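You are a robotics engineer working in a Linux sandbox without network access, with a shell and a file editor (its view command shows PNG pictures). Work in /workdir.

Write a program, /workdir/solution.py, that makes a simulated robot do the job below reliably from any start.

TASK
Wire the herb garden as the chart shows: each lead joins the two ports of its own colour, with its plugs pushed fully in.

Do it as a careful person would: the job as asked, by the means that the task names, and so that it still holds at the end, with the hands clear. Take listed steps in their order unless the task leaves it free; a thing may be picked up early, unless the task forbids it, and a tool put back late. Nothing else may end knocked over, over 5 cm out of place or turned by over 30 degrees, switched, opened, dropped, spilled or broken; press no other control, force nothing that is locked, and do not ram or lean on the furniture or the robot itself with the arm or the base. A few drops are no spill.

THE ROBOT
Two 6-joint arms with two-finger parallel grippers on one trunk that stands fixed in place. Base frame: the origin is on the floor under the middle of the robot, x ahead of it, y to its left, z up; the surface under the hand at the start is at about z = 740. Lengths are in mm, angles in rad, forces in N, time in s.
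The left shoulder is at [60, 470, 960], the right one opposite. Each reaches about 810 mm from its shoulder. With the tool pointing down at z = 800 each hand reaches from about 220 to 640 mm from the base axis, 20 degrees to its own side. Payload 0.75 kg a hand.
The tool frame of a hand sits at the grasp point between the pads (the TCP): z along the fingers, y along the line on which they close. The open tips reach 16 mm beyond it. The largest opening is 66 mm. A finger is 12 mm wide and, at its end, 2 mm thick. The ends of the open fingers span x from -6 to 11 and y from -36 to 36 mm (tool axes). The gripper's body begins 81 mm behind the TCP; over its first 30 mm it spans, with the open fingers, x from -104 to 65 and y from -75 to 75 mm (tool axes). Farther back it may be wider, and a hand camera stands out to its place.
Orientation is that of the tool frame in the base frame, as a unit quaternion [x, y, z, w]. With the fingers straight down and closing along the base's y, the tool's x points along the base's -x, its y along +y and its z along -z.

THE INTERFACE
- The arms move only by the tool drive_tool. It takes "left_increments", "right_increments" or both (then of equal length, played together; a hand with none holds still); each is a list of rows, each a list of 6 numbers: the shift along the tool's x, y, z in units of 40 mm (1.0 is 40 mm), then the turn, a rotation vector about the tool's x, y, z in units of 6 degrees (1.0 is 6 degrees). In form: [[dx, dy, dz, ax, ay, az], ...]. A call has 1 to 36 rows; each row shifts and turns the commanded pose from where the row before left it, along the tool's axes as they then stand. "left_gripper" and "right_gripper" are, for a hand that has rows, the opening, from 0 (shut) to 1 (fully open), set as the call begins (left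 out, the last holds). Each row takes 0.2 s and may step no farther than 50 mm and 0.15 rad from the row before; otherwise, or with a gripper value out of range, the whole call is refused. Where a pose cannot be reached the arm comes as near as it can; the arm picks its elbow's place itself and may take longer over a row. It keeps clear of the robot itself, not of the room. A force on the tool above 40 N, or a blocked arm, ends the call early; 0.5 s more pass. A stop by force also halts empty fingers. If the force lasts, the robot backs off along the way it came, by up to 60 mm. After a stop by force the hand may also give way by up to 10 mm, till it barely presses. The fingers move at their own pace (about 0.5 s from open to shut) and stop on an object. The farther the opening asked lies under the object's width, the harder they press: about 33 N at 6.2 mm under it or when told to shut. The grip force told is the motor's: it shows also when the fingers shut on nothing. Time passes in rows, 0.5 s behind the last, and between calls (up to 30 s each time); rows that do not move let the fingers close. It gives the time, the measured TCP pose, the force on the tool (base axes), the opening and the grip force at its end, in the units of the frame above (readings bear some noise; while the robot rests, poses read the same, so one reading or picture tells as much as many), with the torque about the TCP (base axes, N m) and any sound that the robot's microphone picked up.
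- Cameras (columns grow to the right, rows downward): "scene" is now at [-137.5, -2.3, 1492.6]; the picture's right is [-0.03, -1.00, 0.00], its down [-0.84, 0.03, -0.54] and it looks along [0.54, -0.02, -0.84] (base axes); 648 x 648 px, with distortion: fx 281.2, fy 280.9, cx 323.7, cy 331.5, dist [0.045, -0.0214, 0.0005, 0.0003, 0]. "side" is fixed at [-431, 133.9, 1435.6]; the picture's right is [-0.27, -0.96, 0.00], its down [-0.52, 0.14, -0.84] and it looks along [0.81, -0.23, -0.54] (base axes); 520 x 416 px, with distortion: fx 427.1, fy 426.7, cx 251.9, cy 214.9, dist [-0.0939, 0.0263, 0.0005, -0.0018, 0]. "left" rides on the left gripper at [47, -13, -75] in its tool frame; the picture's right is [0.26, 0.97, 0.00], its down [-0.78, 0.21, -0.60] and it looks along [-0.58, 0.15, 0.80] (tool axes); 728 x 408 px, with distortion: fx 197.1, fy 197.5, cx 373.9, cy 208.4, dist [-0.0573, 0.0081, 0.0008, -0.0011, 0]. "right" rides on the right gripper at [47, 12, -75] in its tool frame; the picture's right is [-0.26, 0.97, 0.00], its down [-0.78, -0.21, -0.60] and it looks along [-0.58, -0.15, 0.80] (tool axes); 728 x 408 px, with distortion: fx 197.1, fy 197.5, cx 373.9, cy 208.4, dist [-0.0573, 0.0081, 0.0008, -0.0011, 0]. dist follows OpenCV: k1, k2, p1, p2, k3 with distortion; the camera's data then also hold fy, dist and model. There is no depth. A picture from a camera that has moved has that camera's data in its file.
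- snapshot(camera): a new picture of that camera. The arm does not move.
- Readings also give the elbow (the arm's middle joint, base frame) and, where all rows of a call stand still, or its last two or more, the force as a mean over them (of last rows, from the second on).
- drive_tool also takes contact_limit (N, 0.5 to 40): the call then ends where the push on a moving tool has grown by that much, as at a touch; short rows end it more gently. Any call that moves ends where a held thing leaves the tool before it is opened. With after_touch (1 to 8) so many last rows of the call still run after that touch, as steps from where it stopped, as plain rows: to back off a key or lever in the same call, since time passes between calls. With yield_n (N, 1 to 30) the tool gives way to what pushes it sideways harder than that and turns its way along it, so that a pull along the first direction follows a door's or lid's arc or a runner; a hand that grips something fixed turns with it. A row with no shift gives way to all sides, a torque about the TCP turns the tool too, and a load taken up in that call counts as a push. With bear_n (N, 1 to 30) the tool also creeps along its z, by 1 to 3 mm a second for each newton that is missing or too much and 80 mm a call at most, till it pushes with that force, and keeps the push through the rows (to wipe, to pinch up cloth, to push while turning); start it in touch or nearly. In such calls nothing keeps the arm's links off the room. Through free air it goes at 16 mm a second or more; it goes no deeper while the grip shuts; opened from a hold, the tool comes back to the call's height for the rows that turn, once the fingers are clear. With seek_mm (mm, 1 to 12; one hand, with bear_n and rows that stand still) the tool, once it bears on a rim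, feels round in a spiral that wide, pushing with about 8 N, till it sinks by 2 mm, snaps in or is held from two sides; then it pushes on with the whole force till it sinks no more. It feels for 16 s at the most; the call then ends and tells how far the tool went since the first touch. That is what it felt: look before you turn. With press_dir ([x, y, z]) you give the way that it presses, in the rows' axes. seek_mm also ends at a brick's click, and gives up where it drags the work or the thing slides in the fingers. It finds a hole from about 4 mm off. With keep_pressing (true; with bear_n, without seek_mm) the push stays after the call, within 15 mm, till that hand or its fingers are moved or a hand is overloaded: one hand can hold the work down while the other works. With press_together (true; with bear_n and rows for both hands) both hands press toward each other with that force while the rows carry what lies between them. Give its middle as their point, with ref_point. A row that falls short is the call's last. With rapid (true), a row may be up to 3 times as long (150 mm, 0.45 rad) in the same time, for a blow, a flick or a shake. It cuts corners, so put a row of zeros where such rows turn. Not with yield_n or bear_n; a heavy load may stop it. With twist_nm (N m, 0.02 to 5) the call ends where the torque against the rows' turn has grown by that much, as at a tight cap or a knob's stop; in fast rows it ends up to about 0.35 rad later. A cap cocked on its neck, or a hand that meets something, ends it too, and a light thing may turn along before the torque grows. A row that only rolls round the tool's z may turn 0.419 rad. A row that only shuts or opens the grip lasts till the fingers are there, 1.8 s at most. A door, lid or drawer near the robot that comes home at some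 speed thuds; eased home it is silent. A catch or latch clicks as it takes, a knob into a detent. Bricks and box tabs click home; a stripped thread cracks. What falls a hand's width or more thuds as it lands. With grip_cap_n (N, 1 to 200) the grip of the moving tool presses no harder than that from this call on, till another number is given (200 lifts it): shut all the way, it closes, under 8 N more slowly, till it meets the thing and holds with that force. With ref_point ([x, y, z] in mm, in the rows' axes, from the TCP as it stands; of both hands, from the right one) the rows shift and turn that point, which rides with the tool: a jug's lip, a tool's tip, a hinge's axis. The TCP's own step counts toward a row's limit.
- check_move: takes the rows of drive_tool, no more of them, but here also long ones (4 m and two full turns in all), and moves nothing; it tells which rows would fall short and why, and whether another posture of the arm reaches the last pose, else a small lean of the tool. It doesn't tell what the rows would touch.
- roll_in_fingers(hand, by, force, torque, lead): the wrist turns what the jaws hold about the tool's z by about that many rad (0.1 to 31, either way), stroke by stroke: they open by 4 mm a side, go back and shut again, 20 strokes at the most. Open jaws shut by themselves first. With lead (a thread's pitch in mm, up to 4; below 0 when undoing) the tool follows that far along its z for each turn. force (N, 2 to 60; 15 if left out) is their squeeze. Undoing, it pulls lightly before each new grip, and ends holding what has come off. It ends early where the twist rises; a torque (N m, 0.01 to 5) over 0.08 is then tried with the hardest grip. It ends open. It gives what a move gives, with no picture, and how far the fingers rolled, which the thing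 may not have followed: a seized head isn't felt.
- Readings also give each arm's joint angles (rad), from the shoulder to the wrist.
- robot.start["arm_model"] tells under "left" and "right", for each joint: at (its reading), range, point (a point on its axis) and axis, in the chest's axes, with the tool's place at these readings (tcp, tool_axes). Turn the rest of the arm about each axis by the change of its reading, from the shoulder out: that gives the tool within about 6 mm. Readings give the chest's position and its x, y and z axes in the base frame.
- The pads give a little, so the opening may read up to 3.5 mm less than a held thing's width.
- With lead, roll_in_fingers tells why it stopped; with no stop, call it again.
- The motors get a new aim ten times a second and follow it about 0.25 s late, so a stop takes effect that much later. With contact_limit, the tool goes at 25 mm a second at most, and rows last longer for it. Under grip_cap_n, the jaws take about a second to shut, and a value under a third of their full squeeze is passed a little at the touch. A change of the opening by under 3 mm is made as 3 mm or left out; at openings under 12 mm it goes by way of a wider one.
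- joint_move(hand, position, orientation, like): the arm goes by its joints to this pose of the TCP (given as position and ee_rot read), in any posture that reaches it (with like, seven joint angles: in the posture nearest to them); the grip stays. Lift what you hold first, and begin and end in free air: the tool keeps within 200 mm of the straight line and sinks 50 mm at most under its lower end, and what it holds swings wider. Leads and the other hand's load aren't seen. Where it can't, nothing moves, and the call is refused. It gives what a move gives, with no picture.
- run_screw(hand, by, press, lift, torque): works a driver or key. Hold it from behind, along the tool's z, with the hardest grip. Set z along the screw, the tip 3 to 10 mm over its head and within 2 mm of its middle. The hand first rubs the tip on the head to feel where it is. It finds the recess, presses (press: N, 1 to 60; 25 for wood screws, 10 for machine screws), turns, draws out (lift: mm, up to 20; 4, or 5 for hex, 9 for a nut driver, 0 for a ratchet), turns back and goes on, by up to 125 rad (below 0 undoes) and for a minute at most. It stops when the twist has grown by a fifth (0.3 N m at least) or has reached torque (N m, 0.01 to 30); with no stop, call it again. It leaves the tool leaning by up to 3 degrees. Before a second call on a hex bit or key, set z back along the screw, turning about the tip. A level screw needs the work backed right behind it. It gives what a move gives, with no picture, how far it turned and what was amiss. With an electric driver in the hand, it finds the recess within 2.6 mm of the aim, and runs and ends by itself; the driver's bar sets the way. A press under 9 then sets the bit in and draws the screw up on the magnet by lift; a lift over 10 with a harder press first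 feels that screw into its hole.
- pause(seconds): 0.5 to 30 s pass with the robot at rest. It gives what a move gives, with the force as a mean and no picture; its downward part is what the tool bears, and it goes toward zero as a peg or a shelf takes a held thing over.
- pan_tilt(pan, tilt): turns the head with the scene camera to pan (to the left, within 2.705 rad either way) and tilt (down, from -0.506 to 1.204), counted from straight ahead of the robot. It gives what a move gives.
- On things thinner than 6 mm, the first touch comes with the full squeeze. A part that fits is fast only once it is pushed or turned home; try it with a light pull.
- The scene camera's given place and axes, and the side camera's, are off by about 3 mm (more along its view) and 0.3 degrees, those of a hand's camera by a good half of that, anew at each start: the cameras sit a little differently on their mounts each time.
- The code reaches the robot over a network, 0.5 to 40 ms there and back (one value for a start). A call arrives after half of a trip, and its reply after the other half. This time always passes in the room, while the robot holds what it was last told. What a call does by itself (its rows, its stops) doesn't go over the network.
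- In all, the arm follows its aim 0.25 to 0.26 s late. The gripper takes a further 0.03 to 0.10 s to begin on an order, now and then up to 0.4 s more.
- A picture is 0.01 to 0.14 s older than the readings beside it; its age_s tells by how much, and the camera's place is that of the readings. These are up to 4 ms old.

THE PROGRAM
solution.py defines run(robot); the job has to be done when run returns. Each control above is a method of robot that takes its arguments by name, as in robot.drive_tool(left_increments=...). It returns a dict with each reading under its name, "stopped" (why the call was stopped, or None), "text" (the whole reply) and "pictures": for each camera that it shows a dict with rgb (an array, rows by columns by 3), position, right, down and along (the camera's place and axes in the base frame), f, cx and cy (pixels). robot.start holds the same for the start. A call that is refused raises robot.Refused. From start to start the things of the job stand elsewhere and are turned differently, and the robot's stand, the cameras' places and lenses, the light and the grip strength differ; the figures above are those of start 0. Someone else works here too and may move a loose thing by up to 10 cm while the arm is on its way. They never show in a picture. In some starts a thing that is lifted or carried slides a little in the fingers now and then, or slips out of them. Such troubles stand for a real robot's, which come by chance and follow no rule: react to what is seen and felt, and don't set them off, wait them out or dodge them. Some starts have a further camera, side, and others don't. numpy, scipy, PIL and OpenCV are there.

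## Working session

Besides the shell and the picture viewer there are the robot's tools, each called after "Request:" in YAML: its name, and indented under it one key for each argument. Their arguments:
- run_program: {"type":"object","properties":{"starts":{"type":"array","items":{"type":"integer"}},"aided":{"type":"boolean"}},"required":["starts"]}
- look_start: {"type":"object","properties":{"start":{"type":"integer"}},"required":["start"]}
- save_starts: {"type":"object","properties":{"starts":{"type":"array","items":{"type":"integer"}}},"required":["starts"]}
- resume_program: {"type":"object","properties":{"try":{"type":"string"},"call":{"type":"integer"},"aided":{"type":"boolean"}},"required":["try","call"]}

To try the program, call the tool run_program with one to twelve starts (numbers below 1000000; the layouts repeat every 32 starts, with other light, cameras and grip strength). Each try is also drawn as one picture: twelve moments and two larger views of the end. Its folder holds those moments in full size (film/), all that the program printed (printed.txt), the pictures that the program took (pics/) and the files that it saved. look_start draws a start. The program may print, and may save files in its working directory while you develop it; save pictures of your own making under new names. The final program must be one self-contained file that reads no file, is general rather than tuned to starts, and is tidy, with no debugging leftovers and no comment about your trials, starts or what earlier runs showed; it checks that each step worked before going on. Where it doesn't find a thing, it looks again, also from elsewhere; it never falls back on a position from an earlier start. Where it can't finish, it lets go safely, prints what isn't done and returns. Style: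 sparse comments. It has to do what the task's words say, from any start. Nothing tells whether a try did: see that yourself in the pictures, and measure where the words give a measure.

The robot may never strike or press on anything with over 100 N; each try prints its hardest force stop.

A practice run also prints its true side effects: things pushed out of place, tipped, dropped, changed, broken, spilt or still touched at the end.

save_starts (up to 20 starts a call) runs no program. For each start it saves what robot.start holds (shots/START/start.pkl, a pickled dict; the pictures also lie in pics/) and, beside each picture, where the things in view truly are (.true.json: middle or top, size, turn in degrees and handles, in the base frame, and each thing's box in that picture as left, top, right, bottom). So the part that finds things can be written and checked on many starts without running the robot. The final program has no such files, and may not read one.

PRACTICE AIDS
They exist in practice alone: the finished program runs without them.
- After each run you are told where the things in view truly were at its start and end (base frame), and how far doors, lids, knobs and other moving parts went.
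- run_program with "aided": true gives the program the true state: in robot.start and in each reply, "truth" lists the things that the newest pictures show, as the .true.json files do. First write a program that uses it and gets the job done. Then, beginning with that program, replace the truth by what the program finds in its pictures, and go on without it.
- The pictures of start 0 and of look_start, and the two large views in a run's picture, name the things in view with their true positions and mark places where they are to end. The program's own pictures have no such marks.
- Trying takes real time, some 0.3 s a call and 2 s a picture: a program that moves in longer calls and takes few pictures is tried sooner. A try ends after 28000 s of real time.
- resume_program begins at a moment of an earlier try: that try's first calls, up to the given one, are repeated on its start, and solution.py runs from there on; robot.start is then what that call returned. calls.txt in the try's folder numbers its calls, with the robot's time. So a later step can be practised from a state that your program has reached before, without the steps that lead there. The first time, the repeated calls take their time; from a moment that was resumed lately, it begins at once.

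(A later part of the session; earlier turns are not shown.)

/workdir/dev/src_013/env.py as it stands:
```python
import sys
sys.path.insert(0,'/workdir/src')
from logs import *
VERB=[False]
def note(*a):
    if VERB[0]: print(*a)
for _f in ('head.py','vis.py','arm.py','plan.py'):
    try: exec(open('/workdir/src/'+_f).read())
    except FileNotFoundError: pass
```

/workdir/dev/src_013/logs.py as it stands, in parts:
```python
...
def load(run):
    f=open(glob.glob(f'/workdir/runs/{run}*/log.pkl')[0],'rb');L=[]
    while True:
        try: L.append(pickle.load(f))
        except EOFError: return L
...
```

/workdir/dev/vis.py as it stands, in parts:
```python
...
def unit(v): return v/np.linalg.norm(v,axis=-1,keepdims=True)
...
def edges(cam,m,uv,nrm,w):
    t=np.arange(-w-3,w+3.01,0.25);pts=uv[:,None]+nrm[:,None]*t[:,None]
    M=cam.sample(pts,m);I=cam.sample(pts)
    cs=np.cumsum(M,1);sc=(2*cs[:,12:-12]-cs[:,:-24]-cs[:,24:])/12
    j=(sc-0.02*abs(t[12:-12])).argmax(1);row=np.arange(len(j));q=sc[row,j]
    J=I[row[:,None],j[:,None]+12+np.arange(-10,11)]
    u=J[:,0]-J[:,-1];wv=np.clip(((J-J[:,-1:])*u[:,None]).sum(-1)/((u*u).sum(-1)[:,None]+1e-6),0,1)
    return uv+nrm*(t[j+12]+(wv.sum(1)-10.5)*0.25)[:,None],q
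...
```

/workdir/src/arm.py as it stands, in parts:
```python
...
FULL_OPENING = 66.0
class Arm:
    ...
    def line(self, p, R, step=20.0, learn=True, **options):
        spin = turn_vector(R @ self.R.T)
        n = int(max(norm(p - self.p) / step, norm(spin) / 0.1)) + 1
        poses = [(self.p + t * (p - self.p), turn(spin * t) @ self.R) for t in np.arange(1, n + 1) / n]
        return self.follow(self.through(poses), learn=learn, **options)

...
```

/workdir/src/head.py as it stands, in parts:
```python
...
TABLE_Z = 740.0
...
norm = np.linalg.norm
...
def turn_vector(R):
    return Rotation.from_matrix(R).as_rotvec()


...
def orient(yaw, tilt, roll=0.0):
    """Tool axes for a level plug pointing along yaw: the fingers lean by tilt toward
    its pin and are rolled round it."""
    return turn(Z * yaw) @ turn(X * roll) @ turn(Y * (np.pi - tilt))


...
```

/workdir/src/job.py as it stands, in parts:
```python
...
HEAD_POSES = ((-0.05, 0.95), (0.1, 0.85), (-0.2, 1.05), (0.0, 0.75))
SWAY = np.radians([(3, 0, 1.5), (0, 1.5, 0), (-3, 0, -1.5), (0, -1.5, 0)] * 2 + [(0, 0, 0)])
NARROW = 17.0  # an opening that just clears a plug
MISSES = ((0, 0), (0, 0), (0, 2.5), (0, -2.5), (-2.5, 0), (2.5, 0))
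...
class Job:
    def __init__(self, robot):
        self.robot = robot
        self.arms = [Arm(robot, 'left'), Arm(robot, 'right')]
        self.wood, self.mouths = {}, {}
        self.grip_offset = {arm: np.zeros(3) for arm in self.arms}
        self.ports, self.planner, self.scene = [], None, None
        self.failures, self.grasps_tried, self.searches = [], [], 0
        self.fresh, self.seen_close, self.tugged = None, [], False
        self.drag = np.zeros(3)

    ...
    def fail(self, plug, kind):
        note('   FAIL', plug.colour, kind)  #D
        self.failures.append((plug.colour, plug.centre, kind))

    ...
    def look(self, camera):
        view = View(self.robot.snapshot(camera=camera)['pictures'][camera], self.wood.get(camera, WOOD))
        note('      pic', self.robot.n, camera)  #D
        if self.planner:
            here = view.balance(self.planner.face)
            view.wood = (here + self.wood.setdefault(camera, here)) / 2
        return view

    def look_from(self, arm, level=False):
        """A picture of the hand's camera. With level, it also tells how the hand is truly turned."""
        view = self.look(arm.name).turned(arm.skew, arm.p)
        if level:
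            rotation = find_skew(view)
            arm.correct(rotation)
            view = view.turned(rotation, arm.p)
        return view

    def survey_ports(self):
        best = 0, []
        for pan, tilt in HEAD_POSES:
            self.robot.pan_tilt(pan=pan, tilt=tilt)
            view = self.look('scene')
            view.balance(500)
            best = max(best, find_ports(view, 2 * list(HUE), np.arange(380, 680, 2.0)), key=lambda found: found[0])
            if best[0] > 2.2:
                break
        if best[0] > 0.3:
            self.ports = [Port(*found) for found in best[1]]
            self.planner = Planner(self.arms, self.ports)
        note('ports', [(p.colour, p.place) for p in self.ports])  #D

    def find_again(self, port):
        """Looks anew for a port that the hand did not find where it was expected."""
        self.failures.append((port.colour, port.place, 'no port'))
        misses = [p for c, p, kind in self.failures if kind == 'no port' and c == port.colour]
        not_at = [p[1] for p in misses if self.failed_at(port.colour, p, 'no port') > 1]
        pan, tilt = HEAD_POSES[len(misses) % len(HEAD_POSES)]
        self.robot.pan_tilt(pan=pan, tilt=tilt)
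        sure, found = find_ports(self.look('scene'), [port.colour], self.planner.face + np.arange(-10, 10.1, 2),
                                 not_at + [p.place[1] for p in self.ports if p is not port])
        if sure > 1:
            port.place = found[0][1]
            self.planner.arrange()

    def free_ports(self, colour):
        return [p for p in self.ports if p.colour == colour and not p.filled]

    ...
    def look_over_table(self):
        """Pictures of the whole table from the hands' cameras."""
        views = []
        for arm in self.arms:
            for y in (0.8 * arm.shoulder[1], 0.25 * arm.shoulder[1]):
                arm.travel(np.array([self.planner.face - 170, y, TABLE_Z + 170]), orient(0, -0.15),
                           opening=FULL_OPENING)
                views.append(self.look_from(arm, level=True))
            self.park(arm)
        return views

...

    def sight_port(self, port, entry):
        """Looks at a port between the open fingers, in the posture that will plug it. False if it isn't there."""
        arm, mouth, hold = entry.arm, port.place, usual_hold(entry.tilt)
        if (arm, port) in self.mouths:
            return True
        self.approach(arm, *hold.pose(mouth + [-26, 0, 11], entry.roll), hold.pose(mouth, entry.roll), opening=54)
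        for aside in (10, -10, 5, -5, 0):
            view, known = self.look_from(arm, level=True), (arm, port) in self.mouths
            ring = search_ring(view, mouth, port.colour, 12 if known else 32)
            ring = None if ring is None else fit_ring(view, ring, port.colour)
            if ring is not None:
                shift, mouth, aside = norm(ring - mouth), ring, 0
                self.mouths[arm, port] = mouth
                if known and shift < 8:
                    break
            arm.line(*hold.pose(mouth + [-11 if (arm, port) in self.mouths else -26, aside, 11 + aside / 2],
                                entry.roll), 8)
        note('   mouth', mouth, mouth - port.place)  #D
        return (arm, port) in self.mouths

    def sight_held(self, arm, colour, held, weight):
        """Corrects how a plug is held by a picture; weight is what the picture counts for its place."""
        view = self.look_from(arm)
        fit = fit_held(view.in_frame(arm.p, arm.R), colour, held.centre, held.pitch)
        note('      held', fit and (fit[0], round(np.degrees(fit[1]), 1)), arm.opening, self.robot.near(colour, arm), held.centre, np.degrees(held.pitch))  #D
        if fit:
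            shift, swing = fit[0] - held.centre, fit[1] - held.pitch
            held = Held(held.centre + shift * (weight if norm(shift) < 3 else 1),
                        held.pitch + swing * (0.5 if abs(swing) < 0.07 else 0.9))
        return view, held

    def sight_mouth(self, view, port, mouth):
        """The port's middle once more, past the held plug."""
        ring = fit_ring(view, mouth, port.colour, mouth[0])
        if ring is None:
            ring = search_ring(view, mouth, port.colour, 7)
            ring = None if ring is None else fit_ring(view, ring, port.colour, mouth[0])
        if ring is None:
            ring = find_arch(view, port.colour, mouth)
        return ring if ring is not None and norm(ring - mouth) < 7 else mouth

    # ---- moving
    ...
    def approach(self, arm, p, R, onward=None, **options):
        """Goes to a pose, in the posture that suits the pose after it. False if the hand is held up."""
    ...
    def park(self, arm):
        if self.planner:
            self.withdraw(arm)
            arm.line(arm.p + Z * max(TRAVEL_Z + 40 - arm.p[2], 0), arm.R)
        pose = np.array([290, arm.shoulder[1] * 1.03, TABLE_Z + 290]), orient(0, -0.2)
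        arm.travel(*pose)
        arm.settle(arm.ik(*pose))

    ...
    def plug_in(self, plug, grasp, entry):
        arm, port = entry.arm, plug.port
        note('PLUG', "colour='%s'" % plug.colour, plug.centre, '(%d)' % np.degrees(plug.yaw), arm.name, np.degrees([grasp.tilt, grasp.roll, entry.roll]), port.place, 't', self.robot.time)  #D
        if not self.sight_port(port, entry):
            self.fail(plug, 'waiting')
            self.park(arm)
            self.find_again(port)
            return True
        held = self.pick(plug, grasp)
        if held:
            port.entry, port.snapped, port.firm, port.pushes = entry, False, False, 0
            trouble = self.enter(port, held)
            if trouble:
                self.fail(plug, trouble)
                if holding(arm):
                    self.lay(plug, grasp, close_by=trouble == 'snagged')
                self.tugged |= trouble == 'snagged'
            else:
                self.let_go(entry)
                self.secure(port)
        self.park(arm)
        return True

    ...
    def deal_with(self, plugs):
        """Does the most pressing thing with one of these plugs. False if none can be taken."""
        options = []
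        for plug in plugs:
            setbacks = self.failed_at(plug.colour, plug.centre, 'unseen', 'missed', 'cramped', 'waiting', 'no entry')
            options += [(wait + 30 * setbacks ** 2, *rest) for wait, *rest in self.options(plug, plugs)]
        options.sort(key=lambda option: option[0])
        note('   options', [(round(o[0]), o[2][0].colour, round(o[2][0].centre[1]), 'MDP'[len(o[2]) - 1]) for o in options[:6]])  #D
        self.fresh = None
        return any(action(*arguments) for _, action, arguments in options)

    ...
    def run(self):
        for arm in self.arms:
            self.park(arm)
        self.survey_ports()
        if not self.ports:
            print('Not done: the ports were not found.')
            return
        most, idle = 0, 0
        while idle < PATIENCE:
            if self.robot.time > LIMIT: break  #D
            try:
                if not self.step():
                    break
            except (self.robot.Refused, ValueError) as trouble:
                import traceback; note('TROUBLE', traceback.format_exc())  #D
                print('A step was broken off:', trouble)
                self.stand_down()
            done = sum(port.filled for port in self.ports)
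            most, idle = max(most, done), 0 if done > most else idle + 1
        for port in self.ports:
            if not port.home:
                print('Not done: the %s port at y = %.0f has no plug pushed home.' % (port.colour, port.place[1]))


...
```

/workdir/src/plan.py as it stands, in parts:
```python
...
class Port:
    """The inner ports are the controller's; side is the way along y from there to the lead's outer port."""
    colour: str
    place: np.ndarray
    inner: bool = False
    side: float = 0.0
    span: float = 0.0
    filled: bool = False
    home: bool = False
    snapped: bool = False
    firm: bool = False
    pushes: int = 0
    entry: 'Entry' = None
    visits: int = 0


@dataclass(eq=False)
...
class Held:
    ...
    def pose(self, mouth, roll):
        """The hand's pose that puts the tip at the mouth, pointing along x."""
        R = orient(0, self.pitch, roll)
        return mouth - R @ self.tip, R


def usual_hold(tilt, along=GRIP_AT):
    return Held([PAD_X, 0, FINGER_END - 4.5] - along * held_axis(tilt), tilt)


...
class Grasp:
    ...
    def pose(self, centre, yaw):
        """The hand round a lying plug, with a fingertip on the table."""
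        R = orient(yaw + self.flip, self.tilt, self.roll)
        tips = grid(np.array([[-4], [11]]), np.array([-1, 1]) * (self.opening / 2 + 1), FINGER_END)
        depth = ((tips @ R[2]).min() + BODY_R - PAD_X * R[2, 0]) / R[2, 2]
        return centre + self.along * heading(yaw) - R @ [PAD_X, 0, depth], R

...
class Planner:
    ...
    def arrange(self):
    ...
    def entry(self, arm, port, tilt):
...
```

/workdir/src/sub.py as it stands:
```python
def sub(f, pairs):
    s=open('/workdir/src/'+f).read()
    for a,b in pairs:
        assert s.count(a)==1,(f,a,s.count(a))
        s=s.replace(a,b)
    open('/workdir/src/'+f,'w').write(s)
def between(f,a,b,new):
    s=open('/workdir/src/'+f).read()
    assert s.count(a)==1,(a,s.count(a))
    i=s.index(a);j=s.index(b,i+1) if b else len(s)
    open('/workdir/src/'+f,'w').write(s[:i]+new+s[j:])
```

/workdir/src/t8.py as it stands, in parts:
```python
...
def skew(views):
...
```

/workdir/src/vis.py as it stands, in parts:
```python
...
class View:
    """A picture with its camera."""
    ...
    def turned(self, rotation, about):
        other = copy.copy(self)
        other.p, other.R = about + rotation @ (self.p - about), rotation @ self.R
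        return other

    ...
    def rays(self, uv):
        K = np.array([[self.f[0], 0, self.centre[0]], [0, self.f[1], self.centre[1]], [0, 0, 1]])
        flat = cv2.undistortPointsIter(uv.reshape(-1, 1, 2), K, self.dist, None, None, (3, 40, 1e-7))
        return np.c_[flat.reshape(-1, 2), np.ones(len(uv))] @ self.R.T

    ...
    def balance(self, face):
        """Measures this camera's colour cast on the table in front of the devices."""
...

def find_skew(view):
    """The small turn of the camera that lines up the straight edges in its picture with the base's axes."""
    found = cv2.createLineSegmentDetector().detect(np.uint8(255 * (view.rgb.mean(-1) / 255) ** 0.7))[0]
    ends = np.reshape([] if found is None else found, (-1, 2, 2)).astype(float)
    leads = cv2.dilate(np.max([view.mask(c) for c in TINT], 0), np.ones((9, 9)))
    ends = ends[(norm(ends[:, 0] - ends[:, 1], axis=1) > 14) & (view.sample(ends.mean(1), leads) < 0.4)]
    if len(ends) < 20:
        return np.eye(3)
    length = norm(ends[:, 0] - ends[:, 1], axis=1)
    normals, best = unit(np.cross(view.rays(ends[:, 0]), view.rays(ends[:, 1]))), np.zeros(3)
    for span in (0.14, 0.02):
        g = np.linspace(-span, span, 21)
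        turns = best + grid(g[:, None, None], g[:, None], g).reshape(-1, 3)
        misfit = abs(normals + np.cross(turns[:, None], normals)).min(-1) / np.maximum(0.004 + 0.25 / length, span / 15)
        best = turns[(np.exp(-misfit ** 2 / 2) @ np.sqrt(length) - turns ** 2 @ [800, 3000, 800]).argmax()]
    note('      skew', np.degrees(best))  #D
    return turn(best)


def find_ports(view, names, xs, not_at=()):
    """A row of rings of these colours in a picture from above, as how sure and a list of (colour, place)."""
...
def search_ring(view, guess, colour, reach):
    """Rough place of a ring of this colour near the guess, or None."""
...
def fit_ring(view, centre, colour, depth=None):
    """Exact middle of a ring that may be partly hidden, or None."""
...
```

```bash
cd /workdir/src; python3 - <<'E'
from sub import *
between('vis.py','def find_skew(','    found = cv2.createLine','''def find_skew(view, expected=None):
    """The small turn of the camera that lines up the straight edges in its picture with the base's axes.

    It keeps close to the expected one, if that is given, since slanting things like the chart can mislead it.
    """
''')
sub('vis.py',[("""    normals, best = unit(np.cross(view.rays(ends[:, 0]), view.rays(ends[:, 1]))), np.zeros(3)
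    for span in (0.14, 0.02):
""","""    normals = unit(np.cross(view.rays(ends[:, 0]), view.rays(ends[:, 1])))
    spans, weights = ((0.18, 0.025), [600, 2000, 600]) if expected is None else ((0.045, 0.01), [15000] * 3)
    best = start = np.zeros(3) if expected is None else turn_vector(expected)
    for span in spans:
"""),
("- turns ** 2 @ [800, 3000, 800]).argmax()]","- (turns - start) ** 2 @ weights).argmax()]"),
])
sub('job.py',[
("            rotation = find_skew(view)\n","            rotation = find_skew(view, self.usual_skew[arm] @ arm.skew.T if arm in self.usual_skew else None)\n"),
("self.wood, self.mouths = {}, {}","self.wood, self.mouths, self.usual_skew = {}, {}, {}"),
("""    def survey_ports(self):""",'''    def calibrate(self, arm):
        """Finds how the hand is truly turned, from the controller's edges."""
        side = np.sign(arm.shoulder[1])
        for back in (125, 105, 90):
            place = np.array([self.planner.face - back, self.planner.middle + side * (back + 20), TABLE_Z + 95])
            self.approach(arm, place, orient(-0.25 * side, 0.5), opening=FULL_OPENING)
            self.look_from(arm, level=True)
        self.usual_skew[arm] = arm.skew
        note('CALIBRATED', arm.name, np.degrees(turn_vector(arm.skew)))  #D
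        self.park(arm)

    def survey_ports(self):'''),
("""        most, idle = 0, 0
""","""        for arm in self.arms:
            self.calibrate(arm)
        most, idle = 0, 0
"""),
("""        return ring if ring is not None and norm(ring - mouth) < 7 else mouth
""","""        if ring is None or norm(ring - mouth) > 9:
            return mouth
        return ring + 0.7 * (mouth[0] - ring[0]) * (ring - view.p) / (ring[0] - view.p[0])
"""),
("""            self.fail(plug, 'waiting')
            self.park(arm)
""","""            entry.cost += 6
            port.setbacks += 1
            note('   FAIL', port.colour, 'no port')  #D
            self.park(arm)
"""),
("""                self.fail(plug, trouble)
                if holding""","""                entry.cost += 6
                port.setbacks += 1
                self.fail(plug, trouble)
                if holding"""),
("""'unseen', 'missed', 'cramped', 'waiting', 'no entry')
""","""'unseen', 'missed', 'cramped') + plug.port.setbacks
"""),
])
sub('plan.py',[("    visits: int = 0\n","    visits: int = 0\n    setbacks: int = 0\n")])
between('job.py','    def find_again(','    def free_ports(','''    def find_again(self, port):
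        """Looks anew for a port that the hand did not find where it was expected."""
        pan, tilt = HEAD_POSES[port.setbacks % len(HEAD_POSES)]
        self.robot.pan_tilt(pan=pan, tilt=tilt)
        sure, found = find_ports(self.look('scene'), [port.colour], self.planner.face + np.arange(-10, 10.1, 2),
                                 [p.place[1] for p in self.ports if p is not port])
        if sure > SURE and norm(found[0][1] - port.place) > 20:
            port.place = found[0][1]
            self.planner.arrange()

''')
sub('job.py',[("if best[0] > 2.2:","if best[0] > SURE:"),("NARROW = ","SURE = 2.2  # of a port's ring\nNARROW = ")])
between('job.py','    def sight_port(','    def sight_held(','''    def sight_port(self, port, entry):
        """Looks at a port between the open fingers, in the posture that will plug it. False if it isn't there."""
        arm, mouth, hold, known = entry.arm, port.place, usual_hold(entry.tilt), False
        asides = (np.array([12, 40, -16, 60, -40]) * -np.sign(arm.shoulder[1])).tolist()
        for _ in range(7):
            if known:
                arm.line(*hold.pose(mouth + [-11, 0, 11], entry.roll), 8, opening=54)
            elif asides:
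                self.approach(arm, *hold.pose(mouth + [-55, asides.pop(0), 20], entry.roll),
                              hold.pose(mouth, entry.roll), opening=FULL_OPENING)
            else:
                break
            view = self.look_from(arm, level=True)
            ring = search_ring(view, mouth, port.colour, 16 if known else 52)
            ring = None if ring is None else fit_ring(view, ring, port.colour)
            if ring is not None and abs(ring[0] - port.place[0]) < 35:
                shift, mouth = norm(ring - mouth), ring
                self.mouths[arm, port] = mouth
                if known and shift < 8:
                    break
                known = True
            elif known:
                break
        note('   mouth', mouth, mouth - port.place)  #D
        return known

''')
E
grep -n "not_at" vis.py job.py; grep -n "'waiting'\|'no port'" job.py; sh mk
cat > q16.py <<'E'
from env import *
D=pickle.load(open('/workdir/dev/level2.pkl','rb'))
import time
for run,cam in(('024_start212','left'),('024_start214','left'),('024_start215','left'),('024_start209','left'),('024_start210','left'),('024_start213','right')):
    g=[d for d in D if d['run']==run and d['cam']==cam];S=np.eye(3);U=None;o=[]
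    for i,d in enumerate(g[:16]):
        v=View({**d['pic'],'rgb':cv2.imdecode(d['pic']['rgb'],1)});v.balance(d['face']);v=v.turned(S,d['p'])
        S=find_skew(v,None if U is None else U@S.T)@S
        if i==1: U=S
        o.append(d['col'][0]+'%.0f,%.0f,%.0f'%tuple(np.degrees(turn_vector(S))))
    print(run,*o)
t=time.time();search_ring(v,d['place'],d['col'],52);print(time.time()-t)
E
python3 q16.py
```

```text
vis.py:137:def find_ports(view, names, xs, not_at=()):
vis.py:158:    for y in not_at:
526:            note('   FAIL', port.colour, 'no port')  #D
024_start212 y-3,4,8 y-3,2,9 y-3,4,8 y-3,2,9 y-3,3,8 y-3,2,8 y-3,3,8 y-3,3,8 y-3,2,8 y-3,4,8 r-3,1,9 r-3,2,9 r-3,2,8 r-3,2,9 r-3,2,9 r-3,2,9
024_start214 y-1,-0,-1 y-1,-1,-1 r-1,-0,-1 r-1,-1,-1 y-1,-1,-1 y-1,-1,-1 r-1,-0,-1 r-1,-1,-1
024_start215 y-1,0,-1 y-1,0,-1 r-0,1,-2 r-0,1,-2 y-1,1,-1 y-0,1,-1 r-1,1,-1 r-1,-1,-1
024_start209 r1,-1,-1 r1,-1,-1 y1,-1,-1 y1,-1,-1 y1,-2,-1 y1,-2,-1 r1,-1,-2 r1,-1,-2
024_start210 r4,-3,-6 r4,-3,-6 y3,-3,-6 y3,-3,-6 y4,-2,-6 y4,-1,-6 r3,-2,-6 r4,-1,-6
024_start213 b6,1,-7 b6,2,-8 g6,1,-8 g6,1,-8 o6,2,-7 o6,2,-7 r6,3,-7 r6,2,-6 g6,0,-7 g6,0,-7 b6,-0,-8 b6,-0,-8 o4,-0,-9 o4,0,-9
0.04454660415649414
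```

```bash
cd /workdir; ls; wc -l src/*.py solution.py; cat src/mk
```

```text
__pycache__
dev
pics
runs
shots
solution.py
src
start0
    22 src/a1.py
     8 src/a10.py
    27 src/a11.py
     9 src/a12.py
     8 src/a13.py
    16 src/a14.py
    16 src/a15.py
     8 src/a2.py
    16 src/a3.py
    13 src/a4.py
    36 src/a5.py
    13 src/a6.py
    20 src/a7.py
    23 src/a8.py
    35 src/a9.py
   206 src/arm.py
   197 src/arm_019.py
   197 src/arm_020.py
   206 src/arm_021.py
   206 src/arm_022.py
   206 src/arm_024.py
     7 src/build.py
    26 src/d1.py
    17 src/d10.py
    17 src/d11.py
    15 src/d12.py
    17 src/d13.py
     8 src/d2.py
    11 src/d3.py
    32 src/d4.py
    16 src/d5.py
    39 src/d6.py
    36 src/d7.py
    30 src/d8.py
    21 src/d9.py
    25 src/dbg.py
     9 src/env.py
    11 src/f1.py
    53 src/head.py
    48 src/head_019.py
    52 src/head_020.py
    52 src/head_021.py
    52 src/head_022.py
    53 src/head_024.py
   658 src/job.py
   424 src/job_017.py
   534 src/job_019.py
   565 src/job_020.py
   602 src/job_021.py
   600 src/job_022.py
   635 src/job_024.py
    10 src/logs.py
    16 src/p1.py
     6 src/p2.py
     7 src/p3.py
    21 src/p4.py
    21 src/p5.py
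    17 src/p6.py
   280 src/plan.py
   209 src/plan_017.py
   229 src/plan_019.py
   230 src/plan_020.py
   240 src/plan_021.py
   279 src/plan_022.py
   279 src/plan_024.py
    11 src/q1.py
    21 src/q10.py
    14 src/q11.py
    20 src/q12.py
    31 src/q13.py
    18 src/q14.py
    12 src/q15.py
    12 src/q16.py
     9 src/q2.py
    11 src/q3.py
    15 src/q4.py
    24 src/q5.py
    18 src/q6.py
     9 src/q7.py
    23 src/q8.py
    14 src/q9.py
    10 src/s1.py
    16 src/sc.py
    11 src/sub.py
    18 src/t1.py
    15 src/t10.py
    13 src/t11.py
    21 src/t12.py
     7 src/t2.py
    17 src/t3.py
    21 src/t4.py
    22 src/t5.py
     8 src/t6.py
    16 src/t7.py
    36 src/t8.py
    19 src/t9.py
    14 src/v.py
    14 src/v2.py
   462 src/vis.py
   375 src/vis_017.py
   422 src/vis_019.py
   428 src/vis_020.py
   446 src/vis_021.py
   446 src/vis_022.py
   457 src/vis_024.py
    28 src/x1.py
    21 src/x2.py
  1684 solution.py
 13306 total
cd /workdir/src; python3 build.py head.py vis.py arm.py plan.py job.py "$@"; python3 -m py_compile ../solution.py
```

```bash
cd /workdir; cat src/head.py src/arm.py
```

```text
"""Wires the herb garden: each lead goes between the two ports of its own colour.

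Lengths are in mm. The devices stand in a row along y with their ports facing the robot.
"""
import copy
import itertools
from dataclasses import dataclass, replace

import cv2
import numpy as np
from scipy import ndimage
from scipy.optimize import least_squares, linear_sum_assignment
from scipy.spatial.transform import Rotation

TABLE_Z = 740.0
PORT_Z = TABLE_Z + 42
RING_R = 10.4
BODY_R, BODY_HALF, PIN_LENGTH = 7.0, 14.0, 30.0
TIP = BODY_HALF + PIN_LENGTH
PAD_X, FINGER_END = 5.0, 20.0
X, Y, Z = np.eye(3)
norm = np.linalg.norm


def unit(v):
    return v / norm(v, axis=-1, keepdims=True)


def turn(vector):
    return cv2.Rodrigues(np.asarray(vector, float))[0]


def turn_vector(R):
    return Rotation.from_matrix(R).as_rotvec()


def wrap(angle):
    return np.angle(np.exp(1j * angle))


def heading(yaw):
    return np.stack([np.cos(yaw), np.sin(yaw), 0 * yaw], -1)


def orient(yaw, tilt, roll=0.0):
    """Tool axes for a level plug pointing along yaw: the fingers lean by tilt toward
    its pin and are rolled round it."""
    return turn(Z * yaw) @ turn(X * roll) @ turn(Y * (np.pi - tilt))


def grid(xs, ys, zs):
    return np.stack(np.broadcast_arrays(xs, ys, zs), -1).astype(float)


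# ---------------------------------------------------------------- arms

JOINT_LOW = np.array([-2.9, -1.7, 0.45, -2.9, -1.7, -2.9])
JOINT_HIGH = np.array([2.9, 1.19, 3.0, 2.9, 2.1, 2.9])
COMPLIANCE = np.array([5.2, 3.6, 3.0, 10, 5, 10]) * 1e-6  # rad per N mm
FULL_OPENING = 66.0


class Arm:
    """One arm, with its kinematics and the pose that it was last told.

    skew turns the hand's axes as they are read into the true ones.
    """

    def __init__(self, robot, name):
        self.robot, self.name = robot, name
        model = robot.start['arm_model'][name]
        points = np.array(model['point'])
        upper, fore, hand = points[3] - points[1], points[5] - points[3], model['tcp'] - points[5]
        self.shoulder = robot.start['chest position'] + points[1]
        self.links = norm(upper), norm(fore), norm(hand)
        self.crank = model['at'][3] - np.arccos(unit(upper) @ unit(fore))
        mirror = np.sign(model['axis'][0][2])
        self.signs = np.array([mirror, 1, 1, mirror, 1, mirror])
        self.sense, self.learnt = np.zeros(6), np.zeros((2, 6))
        self.skew, self.snapped = np.eye(3), False
        self.read(robot.start)
        self.aim = self.p, self.R

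    def fk(self, q):
        waist = turn(Z * q[0])
        fore = waist @ turn(Y * (q[1] + q[2]))
        R = fore @ turn(Z * q[3]) @ turn(Y * q[4]) @ turn(Z * q[5])
        upper = waist @ turn(Y * (q[1] + self.crank))
        return self.shoulder + np.c_[upper[:, 2], fore[:, 2], R[:, 2]] @ self.links, self.skew @ R

    def ik(self, p, R, near=None):
        """Joint angles for a pose. Of the wrist's two postures: the one nearer to near, or the less twisted."""
        (upper, fore, hand), R = self.links, self.skew.T @ R
        w = p - hand * R[:, 2] - self.shoulder
        bend = np.arccos(np.clip((w @ w - upper ** 2 - fore ** 2) / (2 * upper * fore), -1, 1))
        lean = (np.arctan2(np.hypot(w[0], w[1]), w[2])
                - np.arctan2(fore * np.sin(bend), upper + fore * np.cos(bend)))
        waist = np.arctan2(w[1], w[0])
        M = (turn(Z * waist) @ turn(Y * (lean + bend))).T @ R
        q = np.array([waist, lean - self.crank, bend + self.crank, np.arctan2(M[1, 2], M[0, 2]),
                      np.arccos(np.clip(M[2, 2], -1, 1)), np.arctan2(M[2, 1], -M[2, 0])])
        flipped = np.r_[q[:3], wrap(q[3] + np.pi), -q[4], wrap(q[5] + np.pi)]
        return flipped if (abs(q[3]) > 2 if near is None else norm(flipped - near) < norm(q - near)) else q

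    def read(self, reply):
        self.p = np.array(reply[self.name + '_position'], float)
        self.R = self.skew @ Rotation.from_quat(reply[self.name + '_ee_rot']).as_matrix()
        self.q = self.ik(self.p, self.R, self.signs * np.delete(reply[self.name + '_joint angles'], 2))
        self.force = np.array(reply[self.name + '_force'], float)
        self.opening = reply[self.name + '_opening']
        self.snapped |= 'snap' in str(reply.get('heard'))
        self.reply = reply  #D

    def correct(self, rotation):
        self.skew, self.R = rotation @ self.skew, rotation @ self.R

    def jacobian(self, q, point):
        """How a point, given in tool axes, moves with each joint."""
        places = [p + R @ point for p, R in map(self.fk, q + 1e-4 * np.eye(7, 6))]
        return (np.array(places[:6]) - places[6]).T / 1e-4

    def lead(self, q):
        """How far each joint's aim must lie from q to make up for its sag and friction."""
        fore = np.sin(q[1] + q[2])
        hand = self.fk(q)[1][:, 2] @ heading(q[0])
        weight = 0.6 * np.sin(q[1] + self.crank) + 0.4 * fore + 0.15 * hand
        sag = np.array([0, -3 - 29.5 * weight, -0.5 - 6.3 * fore, 0, 1 - 4 * hand, 0])
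        friction = np.array([3.5, 12 + 11.5 * weight, 7.5, 4, 4.5, 3])
        back, forth = self.learnt
        return (sag + self.sense * friction) / 1e3 + (forth + back + self.sense * (forth - back)) / 2

    def send(self, poses, still=0, opening=None):
        """Commands these poses in turn. False if the move was cut short."""
        rows = []
        for p, R in poses:
            (p0, R0), R = self.aim, self.skew.T @ R
            spin = turn_vector(R0.T @ R)
            n = int(max(norm(p - p0) / 48, norm(spin) / 0.145)) + 1
            for k in range(n):
                shift = (R0 @ turn(spin * k / n)).T @ (p - p0) / n
                rows.append([*(shift / 40), *(np.degrees(spin / n) / 6)])
            self.aim = p, R
        rows += [[0.0] * 6] * still
        options = {} if opening is None else {self.name + '_gripper': opening / FULL_OPENING}
        for i in range(0, len(rows), 36):
            reply = self.robot.drive_tool(**{self.name + '_increments': rows[i:i + 36]}, **options)
            self.read(reply)
            if reply['stopped'] or 'out of reach' in reply['text']:
                note('   CUT', self.name, reply['stopped'], [l for l in reply['text'].split('\n') if 'reach' in l])  #D
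                self.settle(self.q)
                return False
        return True

    def follow(self, path, loads=0.0, learn=False, **options):
        """Follows joint positions. With learn, what the big joints fall short by corrects later leads."""
        before, run, poses = self.q, np.zeros(6), []
        for q, load in zip(path, np.broadcast_to(loads, (len(path), 6))):
            sense = np.where(abs(q - before) > 3e-4, np.sign(q - before), self.sense)
            run = run * (sense == self.sense) + abs(q - before)
            before, self.sense = q, sense
            poses.append(self.fk(q + self.lead(q) + load))
        if not self.send(poses, **options):
            return False
        if learn:
            for joint in np.flatnonzero(run[:3] > 0.012):
                short = np.clip(path[-1][joint] - self.q[joint], -0.012, 0.012)
                self.learnt[int(self.sense[joint] > 0), joint] += 0.3 * short
            note('        track', self.p - self.fk(path[-1])[0], self.learnt[:, :3].ravel() * 1e3, self.force)  #D
        return True

    def through(self, poses):
        path = [self.q]
        for p, R in poses:
            path.append(self.ik(p, R, path[-1]))
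        return path[1:]

    def line(self, p, R, step=20.0, learn=True, **options):
        spin = turn_vector(R @ self.R.T)
        n = int(max(norm(p - self.p) / step, norm(spin) / 0.1)) + 1
        poses = [(self.p + t * (p - self.p), turn(spin * t) @ self.R) for t in np.arange(1, n + 1) / n]
        return self.follow(self.through(poses), learn=learn, **options)

    def travel(self, p, R, near=None, **options):
        """A long move: the wrist joints turn evenly while the hand keeps to the straight line."""
        goal = self.ik(p, R, near)
        n = int(max(norm(p - self.p) / 38, abs(goal - self.q).max() / 0.09)) + 1
        path = []
        for t in np.arange(1, n + 1) / n:
            q, place = self.q + t * (goal - self.q), self.p + t * (p - self.p)
            for _ in range(4):
                J = self.jacobian(q, np.zeros(3))[:, :3]
                q[:3] += np.linalg.solve(J.T @ J + 900 * np.eye(3), J.T @ (place - self.fk(q)[0]))
                q[:3] = np.clip(q[:3], np.minimum(JOINT_LOW, goal)[:3], np.maximum(JOINT_HIGH, goal)[:3])
            path.append(q)
        return self.follow(path, **options)

    def strain(self, p, R, near=None):
        """Zero for an easy posture, more near the limits, infinite out of reach or with the wrist wound up."""
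        q = self.ik(p, R, near)
        wrist, yaw = p - self.links[2] * R[:, 2] - self.shoulder, q[0] - q[3] - q[5]
        if (q < JOINT_LOW).any() or (q > JOINT_HIGH).any() or np.hypot(*wrist[:2]) < 100 or abs(yaw) > 2.9:
            return np.inf
        return 30 * max(q[1] - 1.05, 0) + 40 * max(0.35 - abs(q[4]), 0)

    def extension(self, p, R):
        return norm(p - self.links[2] * R[:, 2] - self.shoulder)

    def reaches(self, p, R):
        p0, R0 = self.aim
        row = [*(R0.T @ (p - p0) / 40), *(np.degrees(turn_vector(R0.T @ self.skew.T @ R)) / 6)]
        return 'short' not in self.robot.check_move(**{self.name + '_increments': [row]})['text']

    def at_ease(self, q, lift=0.0):
        self.sense = np.array([0, -lift, 0, 0, 0, 0])
        return self.fk(q + self.lead(q))

    def relax(self, lift=0.0):
        """Takes the load off whatever the hand presses on; lift takes the shoulder's friction off it too."""
        self.send([self.at_ease(self.q, lift)])

    def settle(self, q):
        """Goes by the joints to a posture, which gives the arm a known aim again."""
        p, R = self.at_ease(q)
        p, R = self.aim = p, self.skew.T @ R
        try:
            self.read(self.robot.joint_move(hand=self.name, position=p.tolist(),
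                                            like=np.insert(self.signs * q, 2, 0).tolist(),
                                            orientation=Rotation.from_matrix(R).as_quat().tolist()))
        except self.robot.Refused as refusal:
            note('   REFUSED', refusal)  #D
            self.aim = self.p, self.skew.T @ self.R

    def grip(self, opening):
        self.send([], still=2, opening=opening)

    def touch_down(self, p, R, up, depth):
        """Goes to p and on against up, till the hand rests on something."""
        lag = None
        for drop in np.arange(0, depth + 1, 3.0):
            if not self.line(p - up * drop, R, 3, learn=False):
                break
            short = (self.p - p) @ up + drop
            note('        down', drop, short, self.force)  #D
            lag = np.clip(short, -1, 1) if lag is None else lag
            if short - lag > (2.8 if self.force @ up > 9 else 5.5) or self.force @ up > 15:
                break
        self.relax(0.5)

    def push(self, pivot, R, advance, force, gentle, leans):
        """Goes on from where the hand is, bearing force along x on the pivot and leaning round it.

        While the arm stretches, its friction adds to the force that is read, so it bears no more than gentle then.
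        """
        point = self.R.T @ (pivot - self.p)
        path = self.through((pivot + advance * k / len(leans) - turn(lean) @ R @ point, turn(lean) @ R)
                            for k, lean in enumerate(leans, 1))
        drawing_in = np.diff([q[2] for q in [self.q] + path]) > 0.004
        forces = np.where(drawing_in, force, min(force, gentle))
        return self.follow(path, np.outer(forces, COMPLIANCE * self.jacobian(self.q, point)[0]))
```

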